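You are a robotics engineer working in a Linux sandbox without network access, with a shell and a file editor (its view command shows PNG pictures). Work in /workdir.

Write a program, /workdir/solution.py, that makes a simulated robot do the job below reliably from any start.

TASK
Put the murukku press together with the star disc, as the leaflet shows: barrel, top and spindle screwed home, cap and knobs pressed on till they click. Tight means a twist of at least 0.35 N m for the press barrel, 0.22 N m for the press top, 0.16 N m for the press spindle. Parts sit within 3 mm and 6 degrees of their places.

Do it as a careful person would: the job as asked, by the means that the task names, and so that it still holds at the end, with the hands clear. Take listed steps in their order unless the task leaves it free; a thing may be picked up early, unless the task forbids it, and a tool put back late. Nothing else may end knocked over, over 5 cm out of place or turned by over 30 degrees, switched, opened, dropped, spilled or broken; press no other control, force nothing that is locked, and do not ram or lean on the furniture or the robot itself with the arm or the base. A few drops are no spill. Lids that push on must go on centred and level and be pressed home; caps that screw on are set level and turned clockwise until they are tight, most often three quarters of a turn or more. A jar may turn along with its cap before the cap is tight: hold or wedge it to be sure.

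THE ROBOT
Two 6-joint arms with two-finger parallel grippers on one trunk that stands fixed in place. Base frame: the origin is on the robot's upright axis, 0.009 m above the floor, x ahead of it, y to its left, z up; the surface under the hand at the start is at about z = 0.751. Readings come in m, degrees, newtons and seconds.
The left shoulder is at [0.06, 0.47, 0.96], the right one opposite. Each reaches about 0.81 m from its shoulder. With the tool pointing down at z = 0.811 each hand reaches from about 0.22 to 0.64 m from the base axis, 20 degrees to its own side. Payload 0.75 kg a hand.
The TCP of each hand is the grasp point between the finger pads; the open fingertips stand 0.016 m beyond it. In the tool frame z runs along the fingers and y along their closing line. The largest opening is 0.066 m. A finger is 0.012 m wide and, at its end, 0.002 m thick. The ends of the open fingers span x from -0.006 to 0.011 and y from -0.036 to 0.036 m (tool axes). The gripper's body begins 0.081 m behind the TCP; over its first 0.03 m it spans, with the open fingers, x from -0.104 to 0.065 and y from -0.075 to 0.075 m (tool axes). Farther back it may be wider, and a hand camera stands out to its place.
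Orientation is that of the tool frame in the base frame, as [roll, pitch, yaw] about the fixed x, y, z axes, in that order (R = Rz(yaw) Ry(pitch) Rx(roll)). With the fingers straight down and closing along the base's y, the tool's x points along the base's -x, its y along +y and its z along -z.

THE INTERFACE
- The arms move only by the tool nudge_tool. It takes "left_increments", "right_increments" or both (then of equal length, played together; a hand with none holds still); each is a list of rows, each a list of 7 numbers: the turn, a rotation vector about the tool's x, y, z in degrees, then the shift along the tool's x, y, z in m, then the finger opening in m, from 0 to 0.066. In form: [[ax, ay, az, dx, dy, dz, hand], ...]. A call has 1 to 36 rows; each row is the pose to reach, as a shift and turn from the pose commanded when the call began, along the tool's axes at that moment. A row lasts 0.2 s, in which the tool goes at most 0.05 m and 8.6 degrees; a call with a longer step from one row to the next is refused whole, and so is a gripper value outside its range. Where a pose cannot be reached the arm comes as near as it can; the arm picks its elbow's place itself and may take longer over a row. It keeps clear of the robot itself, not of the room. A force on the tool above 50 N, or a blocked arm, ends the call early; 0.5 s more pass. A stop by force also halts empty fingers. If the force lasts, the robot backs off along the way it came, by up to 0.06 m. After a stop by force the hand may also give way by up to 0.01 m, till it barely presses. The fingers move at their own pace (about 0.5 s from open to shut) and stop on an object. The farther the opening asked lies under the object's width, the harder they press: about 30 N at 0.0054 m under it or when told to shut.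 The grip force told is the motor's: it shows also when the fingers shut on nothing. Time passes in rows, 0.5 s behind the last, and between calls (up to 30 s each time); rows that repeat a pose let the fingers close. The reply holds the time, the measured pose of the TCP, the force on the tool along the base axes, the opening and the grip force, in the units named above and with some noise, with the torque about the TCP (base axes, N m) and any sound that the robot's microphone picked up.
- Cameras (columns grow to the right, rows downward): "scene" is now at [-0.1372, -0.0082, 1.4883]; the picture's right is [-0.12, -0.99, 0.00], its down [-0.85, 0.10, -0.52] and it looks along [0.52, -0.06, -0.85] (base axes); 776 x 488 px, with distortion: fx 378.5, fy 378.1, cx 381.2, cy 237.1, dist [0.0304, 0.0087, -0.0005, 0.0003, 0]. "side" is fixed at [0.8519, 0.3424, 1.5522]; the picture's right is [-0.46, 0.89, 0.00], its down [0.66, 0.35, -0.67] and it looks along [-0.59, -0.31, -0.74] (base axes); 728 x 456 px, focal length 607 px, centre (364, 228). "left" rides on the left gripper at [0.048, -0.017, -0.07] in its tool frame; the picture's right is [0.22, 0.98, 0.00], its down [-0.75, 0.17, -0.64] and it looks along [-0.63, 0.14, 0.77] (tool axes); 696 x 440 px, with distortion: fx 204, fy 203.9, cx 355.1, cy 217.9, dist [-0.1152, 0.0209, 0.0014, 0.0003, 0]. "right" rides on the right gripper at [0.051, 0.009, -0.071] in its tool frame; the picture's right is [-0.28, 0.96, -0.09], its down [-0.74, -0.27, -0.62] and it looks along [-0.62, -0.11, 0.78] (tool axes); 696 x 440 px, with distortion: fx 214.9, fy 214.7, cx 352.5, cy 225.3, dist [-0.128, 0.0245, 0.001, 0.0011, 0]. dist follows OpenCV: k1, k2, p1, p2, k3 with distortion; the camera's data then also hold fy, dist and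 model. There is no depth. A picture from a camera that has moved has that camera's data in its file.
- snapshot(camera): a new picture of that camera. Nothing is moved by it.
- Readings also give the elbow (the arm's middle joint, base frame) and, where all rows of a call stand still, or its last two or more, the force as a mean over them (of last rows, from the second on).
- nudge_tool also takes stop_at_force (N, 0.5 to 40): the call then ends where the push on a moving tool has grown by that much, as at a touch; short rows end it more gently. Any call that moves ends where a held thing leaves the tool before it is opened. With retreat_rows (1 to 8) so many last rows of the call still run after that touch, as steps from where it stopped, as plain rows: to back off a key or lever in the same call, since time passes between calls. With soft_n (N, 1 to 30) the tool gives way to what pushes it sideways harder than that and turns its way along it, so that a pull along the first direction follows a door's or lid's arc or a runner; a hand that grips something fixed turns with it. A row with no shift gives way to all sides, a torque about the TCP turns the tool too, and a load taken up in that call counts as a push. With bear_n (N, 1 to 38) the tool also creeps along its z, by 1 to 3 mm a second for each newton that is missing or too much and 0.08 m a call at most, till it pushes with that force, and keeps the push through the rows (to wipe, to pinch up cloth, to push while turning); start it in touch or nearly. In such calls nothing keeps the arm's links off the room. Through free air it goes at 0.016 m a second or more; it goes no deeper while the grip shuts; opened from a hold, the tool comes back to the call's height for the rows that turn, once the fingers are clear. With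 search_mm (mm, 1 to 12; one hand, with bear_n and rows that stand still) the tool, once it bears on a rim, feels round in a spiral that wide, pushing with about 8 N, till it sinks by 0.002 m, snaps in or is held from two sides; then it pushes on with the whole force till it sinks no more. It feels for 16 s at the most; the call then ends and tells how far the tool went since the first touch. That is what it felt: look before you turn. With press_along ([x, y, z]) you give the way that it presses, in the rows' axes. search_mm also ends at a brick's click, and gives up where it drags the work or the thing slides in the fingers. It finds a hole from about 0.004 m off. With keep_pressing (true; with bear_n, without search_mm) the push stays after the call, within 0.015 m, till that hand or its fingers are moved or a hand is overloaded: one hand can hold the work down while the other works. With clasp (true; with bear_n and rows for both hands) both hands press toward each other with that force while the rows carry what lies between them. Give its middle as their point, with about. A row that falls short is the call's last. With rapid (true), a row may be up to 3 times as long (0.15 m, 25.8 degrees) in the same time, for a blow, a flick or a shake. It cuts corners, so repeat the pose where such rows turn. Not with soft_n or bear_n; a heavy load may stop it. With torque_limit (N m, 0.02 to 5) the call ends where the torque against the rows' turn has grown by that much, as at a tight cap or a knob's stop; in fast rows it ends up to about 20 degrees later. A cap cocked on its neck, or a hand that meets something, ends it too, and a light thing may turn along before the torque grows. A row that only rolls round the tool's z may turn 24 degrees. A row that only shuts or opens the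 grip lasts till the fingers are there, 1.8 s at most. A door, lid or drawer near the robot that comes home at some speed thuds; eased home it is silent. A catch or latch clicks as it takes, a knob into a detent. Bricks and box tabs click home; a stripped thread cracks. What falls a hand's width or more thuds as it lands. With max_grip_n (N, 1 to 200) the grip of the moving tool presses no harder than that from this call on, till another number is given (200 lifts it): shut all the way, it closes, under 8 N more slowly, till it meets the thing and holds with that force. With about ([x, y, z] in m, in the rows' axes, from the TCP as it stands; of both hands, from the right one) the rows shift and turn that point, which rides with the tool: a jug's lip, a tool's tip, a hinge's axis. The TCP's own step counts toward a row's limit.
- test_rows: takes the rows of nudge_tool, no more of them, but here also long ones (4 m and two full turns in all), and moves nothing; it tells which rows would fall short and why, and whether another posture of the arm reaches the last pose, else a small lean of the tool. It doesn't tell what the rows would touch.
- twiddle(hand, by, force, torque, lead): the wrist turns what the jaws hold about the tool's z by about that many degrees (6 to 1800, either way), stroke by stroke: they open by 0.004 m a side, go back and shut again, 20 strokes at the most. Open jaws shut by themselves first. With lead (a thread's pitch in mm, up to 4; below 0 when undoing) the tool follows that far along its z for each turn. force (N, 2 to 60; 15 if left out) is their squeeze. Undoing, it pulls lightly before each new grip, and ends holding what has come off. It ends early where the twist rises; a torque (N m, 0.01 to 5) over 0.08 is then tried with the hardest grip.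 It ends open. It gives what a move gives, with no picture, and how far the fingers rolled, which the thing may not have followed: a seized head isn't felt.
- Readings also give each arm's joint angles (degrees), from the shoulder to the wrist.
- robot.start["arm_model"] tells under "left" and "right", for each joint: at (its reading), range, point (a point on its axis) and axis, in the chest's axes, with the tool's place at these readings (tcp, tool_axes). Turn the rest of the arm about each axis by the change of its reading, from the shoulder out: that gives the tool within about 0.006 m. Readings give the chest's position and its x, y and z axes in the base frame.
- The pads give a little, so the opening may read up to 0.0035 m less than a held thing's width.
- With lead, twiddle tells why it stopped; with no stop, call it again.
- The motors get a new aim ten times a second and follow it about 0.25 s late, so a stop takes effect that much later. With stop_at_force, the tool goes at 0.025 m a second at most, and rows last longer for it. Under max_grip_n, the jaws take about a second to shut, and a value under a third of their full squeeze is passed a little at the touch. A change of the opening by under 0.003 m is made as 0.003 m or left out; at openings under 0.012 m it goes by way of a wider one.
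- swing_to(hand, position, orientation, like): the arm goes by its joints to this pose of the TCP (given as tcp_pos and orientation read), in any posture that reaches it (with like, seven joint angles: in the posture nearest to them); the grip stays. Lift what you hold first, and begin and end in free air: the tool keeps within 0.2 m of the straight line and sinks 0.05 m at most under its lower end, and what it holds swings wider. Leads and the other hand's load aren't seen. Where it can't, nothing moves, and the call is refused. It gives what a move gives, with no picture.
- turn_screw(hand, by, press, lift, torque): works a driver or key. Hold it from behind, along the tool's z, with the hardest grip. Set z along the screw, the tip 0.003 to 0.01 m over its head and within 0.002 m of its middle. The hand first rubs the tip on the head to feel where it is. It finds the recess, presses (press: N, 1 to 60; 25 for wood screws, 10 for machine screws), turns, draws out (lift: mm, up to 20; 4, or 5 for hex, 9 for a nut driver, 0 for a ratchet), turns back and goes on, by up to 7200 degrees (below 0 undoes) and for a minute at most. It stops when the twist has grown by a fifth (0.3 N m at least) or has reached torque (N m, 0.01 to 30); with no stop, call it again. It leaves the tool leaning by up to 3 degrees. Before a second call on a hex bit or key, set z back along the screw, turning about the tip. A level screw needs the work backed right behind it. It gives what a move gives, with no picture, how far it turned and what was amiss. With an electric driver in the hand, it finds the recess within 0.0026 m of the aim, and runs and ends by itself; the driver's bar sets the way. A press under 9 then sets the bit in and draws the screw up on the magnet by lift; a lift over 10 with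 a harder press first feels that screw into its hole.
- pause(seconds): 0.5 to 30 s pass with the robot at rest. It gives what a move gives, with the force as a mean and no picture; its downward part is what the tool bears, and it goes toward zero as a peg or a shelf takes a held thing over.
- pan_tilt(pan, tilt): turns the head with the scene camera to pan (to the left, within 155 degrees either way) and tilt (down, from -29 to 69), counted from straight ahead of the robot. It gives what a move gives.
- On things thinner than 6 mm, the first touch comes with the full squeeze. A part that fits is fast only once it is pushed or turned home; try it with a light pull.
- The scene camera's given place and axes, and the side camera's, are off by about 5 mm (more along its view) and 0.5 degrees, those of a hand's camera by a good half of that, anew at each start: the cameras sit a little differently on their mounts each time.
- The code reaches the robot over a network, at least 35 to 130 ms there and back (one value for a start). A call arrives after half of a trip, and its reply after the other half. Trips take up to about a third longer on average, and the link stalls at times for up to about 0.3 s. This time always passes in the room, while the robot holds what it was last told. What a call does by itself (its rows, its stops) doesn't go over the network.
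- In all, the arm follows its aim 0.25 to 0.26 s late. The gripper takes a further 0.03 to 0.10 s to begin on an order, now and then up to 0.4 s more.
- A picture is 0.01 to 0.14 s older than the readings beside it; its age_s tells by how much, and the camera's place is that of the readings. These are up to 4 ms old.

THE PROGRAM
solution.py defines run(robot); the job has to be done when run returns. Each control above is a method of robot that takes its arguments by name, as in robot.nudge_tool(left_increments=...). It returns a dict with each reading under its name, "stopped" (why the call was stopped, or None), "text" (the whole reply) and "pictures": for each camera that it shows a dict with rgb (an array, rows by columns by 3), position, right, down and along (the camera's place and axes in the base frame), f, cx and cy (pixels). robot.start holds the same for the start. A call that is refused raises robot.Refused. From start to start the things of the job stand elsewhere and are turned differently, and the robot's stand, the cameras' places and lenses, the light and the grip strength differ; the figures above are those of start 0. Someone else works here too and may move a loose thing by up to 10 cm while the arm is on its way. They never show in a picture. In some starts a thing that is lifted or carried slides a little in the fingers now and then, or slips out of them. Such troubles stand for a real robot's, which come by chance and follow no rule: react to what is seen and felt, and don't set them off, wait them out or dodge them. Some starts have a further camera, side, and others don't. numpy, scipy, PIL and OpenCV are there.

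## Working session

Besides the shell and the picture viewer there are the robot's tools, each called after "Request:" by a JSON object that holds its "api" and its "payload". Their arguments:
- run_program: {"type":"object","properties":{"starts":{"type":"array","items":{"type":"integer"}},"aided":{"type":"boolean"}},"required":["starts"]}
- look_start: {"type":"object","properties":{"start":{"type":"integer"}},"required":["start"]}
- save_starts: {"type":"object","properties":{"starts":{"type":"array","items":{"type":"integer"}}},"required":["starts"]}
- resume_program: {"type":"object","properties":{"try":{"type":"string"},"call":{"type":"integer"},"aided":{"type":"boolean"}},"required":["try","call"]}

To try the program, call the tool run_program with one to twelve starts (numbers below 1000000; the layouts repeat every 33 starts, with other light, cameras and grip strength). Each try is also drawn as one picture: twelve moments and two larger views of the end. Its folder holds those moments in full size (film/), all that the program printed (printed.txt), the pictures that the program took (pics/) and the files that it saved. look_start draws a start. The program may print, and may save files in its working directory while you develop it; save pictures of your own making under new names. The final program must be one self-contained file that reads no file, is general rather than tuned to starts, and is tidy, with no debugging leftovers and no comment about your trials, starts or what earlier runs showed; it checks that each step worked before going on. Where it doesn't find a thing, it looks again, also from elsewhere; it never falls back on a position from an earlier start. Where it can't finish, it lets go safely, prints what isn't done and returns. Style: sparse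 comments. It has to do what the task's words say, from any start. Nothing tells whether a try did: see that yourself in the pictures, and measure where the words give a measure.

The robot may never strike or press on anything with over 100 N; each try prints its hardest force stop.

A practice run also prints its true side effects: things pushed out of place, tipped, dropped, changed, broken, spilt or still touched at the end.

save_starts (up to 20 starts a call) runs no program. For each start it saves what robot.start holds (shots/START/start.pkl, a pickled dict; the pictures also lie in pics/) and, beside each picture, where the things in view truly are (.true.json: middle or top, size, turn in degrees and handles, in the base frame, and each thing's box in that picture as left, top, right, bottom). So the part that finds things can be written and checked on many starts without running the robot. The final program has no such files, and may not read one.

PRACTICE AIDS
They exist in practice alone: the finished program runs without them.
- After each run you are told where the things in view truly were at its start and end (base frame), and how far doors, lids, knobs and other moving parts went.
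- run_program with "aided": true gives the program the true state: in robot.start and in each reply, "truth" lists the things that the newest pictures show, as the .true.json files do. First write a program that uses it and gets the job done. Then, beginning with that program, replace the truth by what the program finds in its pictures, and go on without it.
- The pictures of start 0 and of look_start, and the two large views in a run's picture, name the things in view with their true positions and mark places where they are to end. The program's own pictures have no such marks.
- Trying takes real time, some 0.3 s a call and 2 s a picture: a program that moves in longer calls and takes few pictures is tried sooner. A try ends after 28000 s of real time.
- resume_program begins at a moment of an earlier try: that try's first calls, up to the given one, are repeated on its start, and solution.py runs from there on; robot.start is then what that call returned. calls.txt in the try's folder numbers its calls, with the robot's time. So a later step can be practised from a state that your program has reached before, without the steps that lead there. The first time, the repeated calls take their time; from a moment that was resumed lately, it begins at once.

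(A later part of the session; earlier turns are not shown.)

```bash
cd /workdir && cat src/50_survey.py src/55_find.py
```

```text
# ---------------------------------------------------------------- looking round

def look_for_card(bot):
    for pan, tilt in ((0, 47), (15, 40), (-15, 40), (0, 55)):
        bot.call('pan_tilt', pan=pan, tilt=tilt)
        bot.call('pause', seconds=0.5)
        view = bot.look()
        card, contrast = find_card(view)
        if contrast > 12:
            return view, card
    raise Trouble('the leaflet is not to be seen')


def steepness(eye, points):
    """The weight of a view for mapping these points from above."""
    return np.clip(unit(eye - points)[..., 2] - 0.62, 0, 1)


def viewpoints(bench, arm, spots, count, heights, marks=None):
    """Varied postures from which the hand's camera covers these spots of the table, and shows the marks."""
    chance, tries = np.random.default_rng(), 90 * count
    p = chance.choice(spots, tries) + chance.uniform([-0.06, -0.06, heights[0]], [0.06, 0.06, heights[1]], (tries, 3))
    yaw, lean, roll = chance.uniform([-100, -38, -28], [100, 28, 28], (tries, 3)).T * DEG
    q = arm.solve(pose(p, about(2, heading_of(p - arm.shoulder)) @ about(1, -lean) @ about(0, roll) @ about(2, yaw) @ DOWN), 1)
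    q = q[arm.slack(q) > 3 * DEG]
    q = q[bench.gaps(arm, q, WIDE).min(1) > 0.025]
    tools = arm.tool(q)
    cover = arm.eye.shows(apply(inverse(tools), spots)) * steepness(pos(tools @ arm.eye.pose)[:, None], spots)
    bonus = 1 if marks is None else 0.3 + np.sqrt(arm.eye.shows(apply(inverse(tools), marks)).mean(1))
    chosen = []
    for lot in np.array_split(np.arange(len(q)), count)[:len(q)]:
        gain = bonus * (cover / (0.15 + cover[chosen].sum(0)) ** 1.5).sum(1)
        chosen.append(lot[gain[lot].argmax()])
    return q[sorted(chosen, key=lambda k: -arm.side * q[k, 0])]


def sweep(bench, arm, postures):
    views = []
    for q in postures:
        bench.go(arm, q)
        views.append(arm.look())
    bench.park(arm)
    return views


def look_round(bench, count):
    views = []
    marks = apply(bench.card, grid(np.linspace(-0.18, 0.18, 6), np.linspace(0.03, 0.27, 4), [0]))
    for arm in bench.bot.arms:
        spots = apply(bench.middle, grid(np.arange(-0.13, 0.22, 0.03), arm.side * np.arange(-0.04, 0.5, 0.03), [0]))
        spots = spots[(spots - pos(bench.card)) @ axis_of(bench.card) > -0.03 if arm.side > 0 else slice(None)]
        views += sweep(bench, arm, viewpoints(bench, arm, spots, count, (0.16, 0.22), marks))
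    return views


# ---------------------------------------------------------------- finding things

# Spans of redness and yellowness.
BRASS, GREY, WOOD = [(0.08, 0.2), (0.45, 1.3)], [(-0.08, -0.12), (0.06, 0.05)], [(0.2, -0.05), (0.45, 0.32)]
# Each loose thing's colour and the tilts at which it can rest, with the plainest to see first.
LOOKS = {'disc': (BRASS, [0]), 'top': (BRASS, [0, 90, 180]), 'piston': (GREY, [0, 100, 180]),
         'barrel': (BRASS, [0, 92, 180]), 'holder': (None, [0]), 'bottle cap': (None, [0, 90]),
         'handle': (GREY, [0, 90, 180]), 'cap': (GREY, [0, 90, 180]), 'knob': (WOOD, [0, 88, 180]),
         'spindle': (GREY, [0, 76, 84, 96])}


def resting(kind, scale, tilts=None, step=None):
    """The thing in each way that it can lie, with its middle over the origin."""
    for tilt in tilts or LOOKS[kind][1]:
        thing = Thing(kind, pose(r=about(0, tilt * DEG)), scale)
        flat = shifted(thing.at, -thing.middle * [1, 1, 0] - thing.skin()[:, 2].min() * Z)
        period = 2 * np.pi if tilt % 180 else np.pi if kind == 'handle' else 0.01
        for yaw in np.arange(0, period, step or min(6 * MM / thing.extent, 0.3)):
            yield thing.moved(pose(r=about(2, yaw)) @ flat)


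def stencil(thing, count=40):
    """Points, channels and weights that tell the thing from above; edges of each direction count alike."""
    points, tangents = thing.edges(np.array([0.001, 0, 0.6]), 2 * MM)
    angle = 2 * heading_of(tangents)
    rarity = np.cumsum(1 / np.exp(1.5 * np.cos(angle - angle[:, None])).sum(1))
    edge = np.searchsorted(rarity, np.arange(0.5, count) / count * rarity[-1])
    speckled = thing.kind == 'spindle' and thing.tilt > 0.5
    body = apply(thing.at, grid([-4 * MM, 0, 4 * MM], [0], np.linspace(0.05, 0.95, 12 * speckled) * thing.height))
    return (np.vstack([points[edge], points[edge], body]), np.repeat([0, 1, 2], [count, count, len(body)]),
            np.r_[np.cos(angle[edge]), -np.sin(angle[edge]), np.ones(len(body))] / count)


class Relief:
    """The edges on which several views agree, in level layers over the table."""
    CELL = np.array([1.5, 1.5, 3]) * MM

    def __init__(self, views, corner, size):
        self.corner = corner
        nx, ny, layers = (np.array(size) / self.CELL / [8, 8, 1]).astype(int)
        self.grain = np.zeros((layers, 3, 8 * nx, 8 * ny), np.float32)
        for k, layer in enumerate(self.grain):
            nodes = grid(8 * np.arange(-1, nx + 1) + 3.5, 8 * np.arange(-1, ny + 1) + 3.5, [k]) * self.CELL
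            nodes = apply(corner, nodes).reshape(nx + 2, ny + 2, 3)
            total = np.full(layer.shape[1:], 0.15, np.float32)
            for view in views:
                steep = steepness(pos(view.pose), nodes)
                used = np.flatnonzero(steep.any(0))
                if len(used) > 3:
                    pixels, weight = (cv2.resize(np.float32(m[:, used]), None, fx=8, fy=8)[8:-8, 8:-8]
                                      for m in (view.project(nodes), steep))
                    weight *= cv2.remap(view.free, pixels, None, cv2.INTER_NEAREST)
                    tone = tone_of(cv2.remap(view.rgb, pixels, None, cv2.INTER_LINEAR))
                    span = slice(8 * used[0], 8 * used[-2])
                    layer[..., span] += weight * grain_of(tone, 0.03)
                    total[:, span] += weight
            layer /= total

    def cells(self, points):
        return apply(inverse(self.corner), points) / self.CELL

    def erase(self, points):
        """Drops the edges over and under a body that is known."""
        outline = cv2.convexHull(np.int32(self.cells(points).round()[:, [1, 0]].copy()))
        keep = np.ones(self.grain.shape[2:], np.uint8)
        self.grain *= cv2.erode(cv2.fillConvexPoly(keep, outline, 0), np.ones((3, 3)))

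    def line_strength(self, frames):
        """How clear an edge runs along each frame's y."""
        cells = self.cells(apply(frames, grid([0], np.arange(-0.4, 0.4, 0.01), [0])))
        return -sample(self.grain[round(cells[0, 0, 2]), 0], cells[..., [1, 0]]).mean(1)

    def boards(self, foot):
        """The clearest board on each side of the stand's foot."""
        _, split, k = self.cells(foot + 8 * MM * Z).round().astype(int)
        best = {}
        for yaw in np.arange(-25, 25.1, 1) * DEG:
            pairs = []
            for heading, sides in ((yaw, np.arange(162, 199, 3)), (yaw + 90 * DEG, np.arange(202, 244, 3))):
                across, along = about(2, heading)[:2, :2].T
                line = cv2.line(np.zeros((101, 101), np.float32), *np.int32(50.5 + np.outer([50, -50], along[::-1])), 1)
                edge = np.sin(2 * heading) * self.grain[k, 1] - np.cos(2 * heading) * self.grain[k, 0]
                edge = np.minimum(cv2.filter2D(edge, -1, line / line.sum()), 0.35)
                steps = np.outer(sides * MM / 2 / self.CELL[0], across).round().astype(int)
                pairs.append((sides, np.array([np.roll(edge, d, (0, 1)) + np.roll(edge, -d, (0, 1)) for d in steps])))
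            total = sum(strength.max(0) for _, strength in pairs)
            for side in (1, -1):
                aside = side * (np.arange(total.shape[1]) - split) * self.CELL[1]
                _, score, _, (j, i) = cv2.minMaxLoc(total * ((aside > 0.16) & (aside < 0.3)))
                if side not in best or score > best[side][0]:
                    at = self.corner @ pose(self.CELL * [i, j, 0] + (foot - pos(self.corner)) * Z, about(2, yaw))
                    best[side] = score, Slab(at, [sides[strength[:, i, j].argmax()] for sides, strength in pairs] + [8])
        return [board for _, board in best.values()]

    def candidates(self, shapes, levels, count):
        """The scores and places where one of these shapes, set on one of these levels, fits best."""
        shape, found = self.grain.shape[2:], []
        for thing in shapes:
            points, channels, weights = stencil(thing)
            for level in levels:
                lift = (level - pos(self.corner)[2]) * Z
                score = np.zeros(shape, np.float32)
                for (*cell, k), channel, weight in zip(((points + lift) / self.CELL).round().astype(int), channels, weights):
                    into, source = (tuple(slice(max(s * d, 0), n + min(s * d, 0)) for d, n in zip(cell, shape)) for s in (-1, 1))
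                    cv2.scaleAdd(self.grain[min(k, len(self.grain) - 1), channel][source], weight, score[into], score[into])
                for _ in range(count):
                    _, best, _, (j, i) = cv2.minMaxLoc(score)
                    cv2.circle(score, (j, i), 8, 0, -1)
                    found.append((best, thing.moved(self.corner @ shifted(thing.at, self.CELL * [i, j, 0] + lift))))
        chosen = []
        for best, thing in sorted(found, key=lambda pair: -pair[0]):
            near = [t for _, t in chosen if norm(thing.middle - t.middle) < thing.extent]
            same = any(norm(thing.middle - t.middle) < 0.012 and axis_of(thing.at) @ axis_of(t.at) > 0.7 for t in near)
            if len(near) < 4 and not same:
                chosen.append((best, thing))
            if len(chosen) == count:
                break
        return chosen


def nearest_views(views, point, count=8):
    return sorted((v for v in views if v.shows(point)), key=lambda v: v.scale_at(point))[:count]


def tones_at(points, view):
    return np.log(sample(view.rgb, view.project(points[view.shows(points)])) + 20.0)


def balance_white(views, chain, card):
    paper = apply(card, grid(np.linspace(-0.19, 0.19, 16), np.linspace(0.02, 0.27, 12), [0]))
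    tones = np.vstack([tones_at(paper, v) for v in views if v.chain is chain])
    tones = tones[tones.max(1) < np.log(270)]
    chain.white = np.median(tones - tones[:, 1:2], 0)


def miscolour(thing, views):
    """How far the thing's colour, against the leaflet's white, lies from what it should be."""
    span = LOOKS[thing.kind][0]
    points = thing.middle + 0.6 * (thing.skin() - thing.middle)
    hue = np.median(-np.diff(np.vstack([tones_at(points, v) - v.chain.white for v in views] + [0 * X])), 0)
    return norm(hue - np.clip(hue, *span)) if span else 0


def starriness(disc, views):
    """The star disc has a hole in its middle and nothing round it; the others have holes or a slot farther out."""
    spots = grid(*[np.arange(-16, 16.1, 0.8) * MM] * 2, [2.5 * MM])
    radius, points = norm(spots[:, :2]) / MM, apply(disc.at, spots * disc.scale)
    tones = [tones_at(points, v) for v in views if v.shows(points).all()] or [0 * points]
    marks = norm(np.mean([t - np.median(t, 0) for t in tones], 0))
    return marks[radius < 4].mean() / (np.percentile(marks[(radius > 9) & (radius < 16)], 95) + 0.01)


def find_fixtures(bench, relief, views):
    """The stand, which at first gives the table's height and the parts' size, the boards and the table's front edge."""
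    new = not bench.press
    sizes = [Thing('stand', pose(), scale) for scale in np.unique(bench.scale + new * np.arange(-0.12, 0.14, 0.02))]
    score, stand = relief.candidates(sizes, np.unique(bench.level + new * np.arange(-18, 22, 3) * MM), 1)[0]
    if score < 0.2:
        raise Trouble('the stand is not to be seen')
    stand = stand.fitted(nearest_views(views, stand.middle, 12), np.array([3, 3, 3 * new]) * MM, growth=0.02 * new)
    bench.level, bench.scale, bench.lost = pos(stand.at)[2], stand.scale, False
    bench.press = [t.moved(shifted(t.at, stand.middle - bench.press[0].middle)) for t in bench.press] or [stand]
    x, yaw = grid(np.arange(-0.185, -0.08, MM), np.arange(-6, 6, 0.2) * DEG).T
    fronts = bench.middle @ pose(x[:, None] * X, about(2, yaw))
    bench.front = fronts[relief.line_strength(fronts).argmax()]
    bench.boards = relief.boards(pos(stand.at))


def find_loose(bench, relief, views):
    """What is not on the press yet, wherever and however it lies. Tells if all its parts were found."""
    wanted = STEPS[len(bench.press) - 1:]
    kinds = wanted + ['disc', 'disc', 'holder', 'bottle cap']
    relief.erase(apply(bench.card, grid([-0.21, 0.21], [0, 0.5], [0])))
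    relief.erase(apply(bench.front, grid([-0.2, -0.02], [-0.7, 0.7], [0])))
    stand, bench.loose = bench.press[0], []
    relief.erase(Thing('top', stand.at, 1.2 * stand.scale).skin())
    for kind in filter(kinds.count, LOOKS):
        heights = [0, 8, 17] if kind == 'disc' else [0, 8, 14] if kind in ('cap', 'knob') else [0, 8]
        rated, count = [], kinds.count(kind)
        for score, thing in relief.candidates(resting(kind, bench.scale), stand.point(0)[2] + np.array(heights) * MM * bench.scale,
                                              6 + 4 * count):
            near = nearest_views(views, thing.middle)
            level = kind != 'handle' and np.sin(thing.tilt) < 0.1
            thing = thing.fitted(near, 3 * MM, 0 if level else 5 * DEG, others=bench.solids)
            merit = thing.agreement(near, bench.solids) + 0.6 * score - 1.5 * miscolour(thing, near)
            afloat = abs(bench.distance(thing.skin(), bench.loose).min()) - (11 if kind == 'disc' else 4) * MM
            rated.append((merit - np.clip(afloat / (30 * MM), 0, 0.15), thing))
        for merit, thing in sorted(rated, key=lambda pair: -pair[0]):
            if all(norm(thing.middle - t.middle) > 0.016 and t.distance(thing.skin()).min() > -4 * MM for t in bench.loose):
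                note(kind, merit) if count and merit < 0.55 else 0
                if count and merit > {'disc': 0.6, 'cap': 0.55}.get(kind, 0.41):
                    bench.loose.append(thing)
                    relief.erase(thing.skin())
                    count -= 1
                else:
                    break
    discs = sorted((t for t in bench.loose if t.kind == 'disc'), key=lambda t: -starriness(t, nearest_views(views, t.middle)))
    for disc in discs[wanted.count('disc'):]:
        disc.kind = 'spare disc'
    return sum(t.kind in wanted for t in bench.loose) == len(wanted)


def relief_of(bench, views):
    return Relief(views, bench.middle @ pose([-0.19, -0.58, -0.021]), (0.42, 1.1, 0.129))


def search(bench):
    """Looks the table over anew."""
    for _ in range(2):
        bench.loose, bench.unseen = [], CLUTTER
        views = look_round(bench, 12)
        bench.unseen, relief = 0, relief_of(bench, views)
        if bench.lost:
            find_fixtures(bench, relief, views)
        if find_loose(bench, relief, views):
            return


def survey(bench):
    """Learns how the arms truly stand and where everything is."""
    arms = bench.bot.arms
    for arm in arms:
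        arm.swing(arm.parked)
    head, bench.card = look_for_card(bench.bot)
    views = []
    for count in (14, 8):
        views += look_round(bench, count)
        print_marks, _, fits = calibrate([head] + views, arms, bench.card)
        note('fits', fits)
        if all(sum(v.chain is arm and n > 15 for v, n in zip(views, fits[1:])) > 7 for arm in arms):
            break
    bench.card, bench.unseen = card_through(print_marks, bench.card), 0
    for arm in arms:
        balance_white(views, arm, bench.card)
    relief = relief_of(bench, views)
    find_fixtures(bench, relief, views)
    if not find_loose(bench, relief, views):
        search(bench)
```

```bash
cd /workdir && cat src/60_grasp.py src/65_postures.py
```

```text
# ---------------------------------------------------------------- picking up and setting down

PAD = np.array([3, 0, 16]) * MM
LEANS = np.arange(-170, 181, 10) * DEG
# Where a part is gripped: height and width there, how far the fingertips reach past that point (mm), and a penalty.
Hold = namedtuple('Hold', 'height width bite penalty', defaults=[0])
HOLDS = {'disc': [Hold(1.2, 47.5, 3.5), Hold(1.2, 47.5, 0, 3), Hold(1.2, 47.5, -1, 6)],
         'barrel': [Hold(48, 50, 9), Hold(62, 50, 7, 1), Hold(28, 50, 7, 1)],
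         'piston': [Hold(65, 20, 6), Hold(46, 14, 4, 3), Hold(4.5, 42.4, 3, 3)],
         'top': [Hold(27, 26, 4), Hold(8, 57.6, 5, 2)],
         'spindle': [Hold(55, 22, 4), Hold(36, 10.8, 3, 2)],
         'handle': [Hold(7.5, 21.8, 3), Hold(8.5, 21.8, 2, 1), Hold(4, 21.8, 3, 2)],
         'cap': [Hold(7, 17.6, 3), Hold(7, 17.6, 1.5, 1), Hold(3.5, 17.6, 2, 2)],
         'knob': [Hold(20.5, 22.8, 5), Hold(20.5, 22.8, 2.5, 1)]}
BEST_LEAN = {'disc': 5 * DEG, 'piston': 10 * DEG, 'top': 25 * DEG, 'handle': 20 * DEG, 'cap': 25 * DEG}
Grasp = namedtuple('Grasp', 'cost thing arm hold tool opening', defaults=[np.inf] + 5 * [None])


def grasps(thing, hold, leans, spins):
    """Tool poses (leans, spins) at a part. The lean is between the fingers and the part's axis."""
    r = about(2, spins) @ about(1, -np.asarray(leans, float))[:, None] @ DOWN
    return thing.at @ pose(hold.height * MM * thing.scale * Z - r @ (PAD - hold.bite * MM * Z), r)


def opening_for(thing, hold, spare):
    return min((hold.width * thing.scale + spare) * MM, WIDE)


def grasp_costs(bench, arm, tools, opening, rises, **options):
    roll = tools[..., 2, 1]
    sane = (axis_of(tools)[..., 2] < 0.2) & (abs(roll) < 0.55)
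    costs = np.full(sane.shape, np.inf)
    costs[sane] = bench.cost(arm, tools[sane], opening, rises, **options) + 8 * roll[sane] ** 2
    return costs


def plan_grasp(bench, thing, onward, skip=()):
    """The best grasp; onward(arm, hold) tells for each lean what it costs to go on with it."""
    best, spins = Grasp(), np.arange(0, 360, 180 if thing.kind == 'handle' else 15) * DEG
    for hold in HOLDS[thing.kind]:
        tools = grasps(thing, hold, LEANS, spins)
        for arm in bench.bot.arms:
            for spare, penalty in ((14, 0), (9, 0.5), (5, 1.5)):
                rest = onward(arm, hold) + hold.penalty + penalty
                some = rest < best.cost
                if some.any():
                    opening = opening_for(thing, hold, spare)
                    costs = grasp_costs(bench, arm, tools[some], opening, (0, 0.012, 0.028, 0.045), thing=thing, skip=skip)
                    costs += rest[some, None]
                    if costs.min() < best.cost:
                        best = Grasp(costs.min(), thing, arm, hold, tools[some].reshape(-1, 4, 4)[costs.argmin()], opening)
    return best


def likeliest(guesses, views, shift, tilt, others):
    """The guess that the views bear out best once it is fitted, and how well; the first wins a near tie."""
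    fits = [guess.fitted(views, shift, tilt, (5, 3, 1.5, 1), others) for guess in guesses]
    scores = np.array([fit.agreement(views, others) for fit in fits])
    best = np.argmax(scores - 0.03 * (np.arange(len(fits)) > 0))
    note('   likeliest', best, scores[0], scores[best], scores[-1], (fits[best].middle - guesses[0].middle) / MM)
    return fits[best], scores[best]


def pick_up(bench, grasp):
    """The part in the tool's frame; None if it lay otherwise than was thought, so that another grasp is needed."""
    _, thing, arm, hold, tool, opening = grasp
    bench.park(arm.other)
    arm.grip(opening + 0.01)
    bench.go(arm, arm.solve(shifted(tool, 0.045 * Z), arm.solve(tool)[4]))
    others, views, seen = [t for t in bench.solids if t is not thing], [], thing
    tilt = 0 if thing.kind != 'handle' and np.sin(thing.tilt) < 0.02 else np.array([1.5, 1.5, 5]) * DEG
    for rise in (0.022, 0.005):
        views.append(arm.look())
        guesses = [seen.moved(shifted(seen.at, d)) for d in grid([0, -6, 6], [0, -6, 6], [0]) * MM]
        guesses += [seen.flipped()] * (thing.kind in ('barrel', 'spindle', 'knob'))
        seen, score = likeliest(guesses, views, np.array([3, 3, 0.3]) * MM, tilt, others)
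        bench.loose = [t for t in bench.loose if t in others] + [seen] * int(score > 0.17)
        if score <= 0.17 or norm(seen.middle - thing.middle) > 4 * MM or axis_of(seen.at) @ axis_of(thing.at) < 0.98:
            arm.move(shifted(tool, 0.045 * Z))
            return None
        target = seen.at @ inverse(thing.at) @ tool
        arm.asked = opening
        arm.move(shifted(target, rise * Z))
    arm.settle(target, pos(target), 5, across=0.7 * MM, up=0.7 * MM)
    note('   at', step_between(target, arm.at)[:3] / MM)
    held = seen.moved(inverse(arm.at) @ seen.at)
    gripped = held.point(hold.height)
    squared = turn(np.cross(axis_of(held.at), unit(axis_of(held.at) * [1, 0, 1])))
    held = held.moved(shifted(turned(held.at, squared, gripped), -gripped * Y))
    misfit = arm.grip(0) - opening_for(thing, hold, -1)
    note('   grip', misfit / MM)
    if abs(misfit) > 3 * MM:
        arm.grip(opening)
        arm.move(shifted(target, 0.045 * Z))
        return None
    bench.loose.remove(seen)
    arm.load, arm.hold = held, hold
    arm.move(shifted(target, 0.045 * Z), 0.007)
    return held


def place_for(bench, arm, at, rises, arc=0):
    """The tool pose that puts the load at this pose, turned about its own axis as suits the arm best."""
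    tools = at @ pose(r=about(2, np.arange(0, 360, 7.5) * DEG)) @ inverse(arm.load.at)
    costs = with_arc(grasp_costs(bench, arm, tools, opening_for(arm.load, arm.hold, 8), rises), arc // 7.5)
    if not np.isfinite(costs.min()):
        raise Trouble('it is held so that it cannot be put in place')
    return tools[costs.argmin()]


def with_arc(costs, steps):
    """Costs over a full turn of spins, raised where the hand can't go on clockwise for so many steps."""
    return costs + sum(np.minimum(np.roll(costs, k + 1, -1), 4) for k in range(int(steps))) / max(steps, 1)


def free_spots(bench, thing):
    """Level places where the thing has room, the best first."""
    spots = apply(bench.front, grid(np.arange(0.045, 0.27, 0.015), np.arange(-0.42, 0.42, 0.015), [0]))
    rim = spots[:, None] + (thing.extent + 4 * MM) * about(2, np.arange(12) * 30 * DEG)[..., 0]
    raised = np.any([board.distance(rim * [1, 1, 0] + board.middle * Z) < 0 for board in bench.boards], 0)
    spots[:, 2] = bench.level + 8 * MM * bench.scale * raised[:, 0]
    spots = spots[raised.all(1) | ~raised.any(1)]
    room = np.min([norm((spots - t.middle)[:, :2]) - norm((t.skin() - t.middle)[:, :2]).max()
                   for t in bench.solids if t is not thing]
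                  + [(spots - pos(bench.card)) @ axis_of(bench.card), 0.02 - bench.astray(spots),
                     (spots - pos(bench.front)) @ rot(bench.front)[:, 0]], 0) - thing.extent
    merit = np.minimum(room, 0.035) - 0.06 * norm(spots - pos(bench.press[0].at))
    chosen = []
    for k in np.argsort(-merit):
        if room[k] > 8 * MM and all(norm(spots[k] - spot) > 0.07 for spot in chosen):
            chosen.append(spots[k])
    return chosen


def ways_to_rest(thing, spot):
    tilts = [0] if thing.kind == 'handle' else [84] if thing.kind == 'spindle' else LOOKS[thing.kind][1][:2]
    return [t.moved(shifted(t.at, spot)) for t in resting(thing.kind, thing.scale, tilts, 45 * DEG)]


def set_down(bench, arm, rest):
    tool = place_for(bench, arm, shifted(rest.at, MM * Z), (0, 0.02, 0.04))
    bench.park(arm.other)
    bench.go(arm, arm.solve(shifted(tool, 0.04 * Z), arm.solve(tool)[4]), arm.load)
    arm.move(shifted(tool, 0.006 * Z))
    arm.move(shifted(tool, -0.002 * Z), 0.002)
    if arm.holding:
        bench.loose.append(arm.load.moved(shifted(tool, -MM * Z) @ arm.load.at))
    arm.grip(arm.opening + 0.009)
    arm.load = None
    arm.move(shifted(tool, 0.04 * Z), 0.006)


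def put_aside(bench, arm):
    """Sets the load down wherever that can be done."""
    for spot in free_spots(bench, arm.load):
        for rest in ways_to_rest(arm.load, spot):
            try:
                place_for(bench, arm, shifted(rest.at, MM * Z), (0, 0.02, 0.04))
            except Trouble:
                continue
            return set_down(bench, arm, rest)
    raise Trouble('there is no room to set it down')


def plan_shift(bench, thing, onward):
    """A grasp and a place to rest the thing, from where it can be taken as it has to be."""
    best, spins = (np.inf, None, None), np.arange(0, 360, 15) * DEG
    for spot in free_spots(bench, thing)[:10]:
        for rest in ways_to_rest(thing, spot):
            @cache
            def lowering(arm, hold, rest=rest):
                return grasp_costs(bench, arm, grasps(rest, hold, LEANS, spins), opening_for(thing, hold, 9),
                                   (0, 0.02, 0.045), skip=[thing]).min(1)

            first = plan_grasp(bench, thing, lowering)
            if first.cost < best[0]:
                total = first.cost + plan_grasp(bench, rest, onward, [thing]).cost
                if total < best[0]:
                    best = total, first, rest
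        if best[0] < 12:
            break
    return best


# ---------------------------------------------------------------- postures at the press

STRIDE = 7.5


def watch(bench, arm, point):
    """Takes the hand's camera to a clear view of the point, across the other camera's. Tells if there is one."""
    heading, slope, roll, aside, far = grid(np.arange(0, 360, 15) * DEG, np.array([10, 22, 34, 48]) * DEG,
                                            np.arange(-180, 180, 30) * DEG, np.array([15, 35, 55]) * DEG,
                                            [0.13, 0.155, 0.185, 0.23]).T
    sight = about(2, heading) @ about(1, slope)
    r = sight @ about(0, roll) @ about(1, 90 * DEG + aside)
    eyes = point - far[:, None] * sight[..., 0]
    tools = pose(eyes - r @ pos(arm.eye.pose), r)
    q = arm.solve(tools)
    alike = np.cos(heading - heading_of(point - pos(arm.other.at @ arm.other.eye.pose))) ** 2
    shown = arm.eye.shows(apply(inverse(tools), point + grid(*[[-0.022, 0, 0.022]] * 3))).mean(1)
    cost = 25 * far + 2 * abs(slope - 22 * DEG) + 3 * alike - 5 * shown + 0.15 * norm(q - arm.q)
    usable = np.flatnonzero(arm.slack(q) > 2 * DEG)
    balls, radii = arm.other.balls(arm.other.q[None], WIDE)
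    arm.grip(WIDE)
    for some in np.array_split(usable[np.argsort(cost[usable])], len(usable) // 150 + 1):
        for k in some[bench.gaps(arm, q[some], WIDE).min(1) > 0.014]:
            line = np.linspace(point, eyes[k], 20)[4:]
            if (norm(line[:, None] - balls[0]) > radii).all() and bench.distance(line, bench.press).min() > 0:
                try:
                    bench.route(arm, q[k], leeway=2 * MM)
                except Trouble:
                    continue
                bench.go(arm, q[k])
                note('   watch', arm.name, far[k], slope[k] / DEG, roll[k] / DEG, aside[k] / DEG, alike[k], shown[k])
                return True
    return False


def sight_press(bench, views, others):
    """Finds the press anew. Returns the views, each moved so that it agrees with the press's upper parts."""
    group = [thing for thing in bench.press if thing.kind not in ('disc', 'piston', 'cap', 'knob')][-3:]
    turning = 3 * DEG * Z * (group[-1].kind == 'handle')
    fits, scores = [], []
    for step in sorted(grid(*[np.arange(-12, 13, 4) * MM] * 2, [0]), key=norm):
        guess = [t.moved(shifted(t.at, step)) for t in group]
        fit = fit_together(guess, views, np.array([3, 3, 0]) * MM, turning, (4 if fits else 2, 2, 1), others)
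        fits.append(fit)
        scores.append(np.mean([t.agreement(views, [o for o in fit if o is not t] + others) for t in fit])
                      - 1.5 * norm(fit[-1].middle - group[-1].middle))
        if max(scores) > np.interp(len(fits), [1, 5, 21], [0.39, 0.32, 0.26]):
            break
    found, bench.lost = fits[np.argmax(scores)], max(scores) < 0.13
    if bench.lost:
        raise Trouble('the press is not where it was')
    bench.press = [t.moved(found[-1].at @ inverse(group[-1].at) @ t.at) for t in bench.press]
    shifts = [fit_together(found[-2:], [v], MM, 0, (1.5, 1, 1), others)[-1].middle - found[-1].middle for v in views]
    note('   press', scores[0], max(scores), len(scores), (found[-1].middle - group[-1].middle)[:2] / MM, norm(np.array(shifts)) / MM)
    return [view.relative(pose(shift)) for view, shift in zip(views, shifts)]


def plan_strokes(bench, part, ledge, opening):
    """The arm that can turn the part best with its fingertips just over a ledge, and the tool poses of its clockwise
    stroke, from the part's foot."""
    best = (-np.inf,)
    for arm in bench.bot.arms:
        for lean in np.arange(0, 61, 6) * DEG:
            tools = grasps(part.moved(pose(pos(part.at))), Hold(ledge, 0, 3), [lean], -np.arange(0, 360, STRIDE) * DEG)[0]
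            tools = shifted(tools, (part.point(ledge + 2.5)[2] - apply(tools[0], FINGER[0])[:, 2].min()) * Z)
            q, costs = arm.solve(tools, 1), bench.cost(arm, tools, opening, (0, 0.012), wrist=1)
            good = np.isfinite(costs) & (arm.slack(q) > 3 * DEG) & (abs(q - np.roll(q, 1, 0)).max(1) < 24 * DEG)
            runs, count = ndimage.label(np.tile(good, 2))
            if count:
                run = np.flatnonzero(runs == np.bincount(runs)[1:].argmax() + 1) % len(good)
                merit = 3 * min(len(run) * STRIDE, 60) + len(run) * STRIDE - 1.5 * lean / DEG
                if merit > best[0] and len(run) > 4:
                    best = merit, arm, shifted(tools[run], -pos(part.at)), lean
    if len(best) == 1:
        raise Trouble('no hand can turn it')
    note('  strokes', best[1].name, len(best[2]) * 7.5, best[3] / DEG)
    return best[1:3]


def plan_touch(bench, paths):
    """An arm and the tool poses, all turned alike, that lead its shut fingertips along one of these paths."""
    lean, yaw = grid(np.arange(0, 51, 10), np.arange(-90, 91, 30)).T * DEG
    best = (np.inf,)
    for arm in bench.bot.arms:
        for path in paths:
            r = about(2, heading_of(path[0] - arm.shoulder)) @ about(1, -lean) @ about(2, yaw) @ DOWN
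            tools = pose(path[:, None] - r @ PAD, r)
            costs = 4 * lean + abs(yaw) + np.max([bench.cost(arm, t, 0, (0.004, 0.025)) for t in tools[::9]], 0)
            if costs.min() < best[0]:
                best = costs.min(), arm, tools[:, costs.argmin()]
    if len(best) == 1:
        raise Trouble('no fingertip can reach it')
    return best[1:]


def plan_pinch(bench, point):
    """An arm and a level tool pose with one fingertip over this point and the other under it."""
    heading, roll = grid(np.arange(0, 360, 10), [-90, 90]).T * DEG
    r = about(2, heading) @ about(1, 90 * DEG) @ about(2, roll)
    tools = pose(point - r @ (PAD - 1.5 * MM * Z), r)
    costs = np.array([sum(bench.cost(arm, tools @ pose(-back * Z), WIDE, [0], wrist=arm.solve(tools)[:, 4])
                          for back in (0, 0.015, 0.035)) for arm in bench.bot.arms])
    if not np.isfinite(costs.min()):
        raise Trouble('no hand can squeeze it on')
    side, k = np.unravel_index(costs.argmin(), costs.shape)
    return bench.bot.arms[side], tools[k]


def come_down(bench, arm, tool, opening, rise=0.02, wrist=None):
    bench.park(arm.other)
    arm.grip(opening)
    bench.go(arm, arm.solve(shifted(tool, rise * Z), arm.solve(tool, wrist)[4]))


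def draw_back(arm, opening, far=0.024):
    """Lets go and lifts the hand, or backs it out if one finger lies under the other."""
    arm.grip(opening)
    arm.load = None
    path = arm.line_to(shifted(arm.at, far * (Z if abs(arm.at[2, 1]) < 0.9 else -axis_of(arm.at))), 0.006)
    arm.follow(path, 1)
    arm.swing(path[-1])


def free_hands(bench):
    """Lifts the hands off whatever they touch, sets a load down and parks them."""
    for arm in sorted(bench.bot.arms, key=lambda arm: arm.asked == 0):
        near = bench.gaps(arm, arm.q[None], arm.opening, arm.load).min() < 0.012
        if arm.load and arm.holding:
            arm.follow(arm.line_to(shifted(arm.at, near * (0.015 + arm.load.height) * Z), 0.006))
            arm.anchor()
            bench.park(arm.other)
            put_aside(bench, arm)
        else:
            draw_back(arm, arm.opening + 0.01 * arm.holding, 0.04 * near)
    for arm in sorted(bench.bot.arms, key=lambda arm: -bench.distance(pos(arm.at)[None])[0]):
        bench.park(arm)
```

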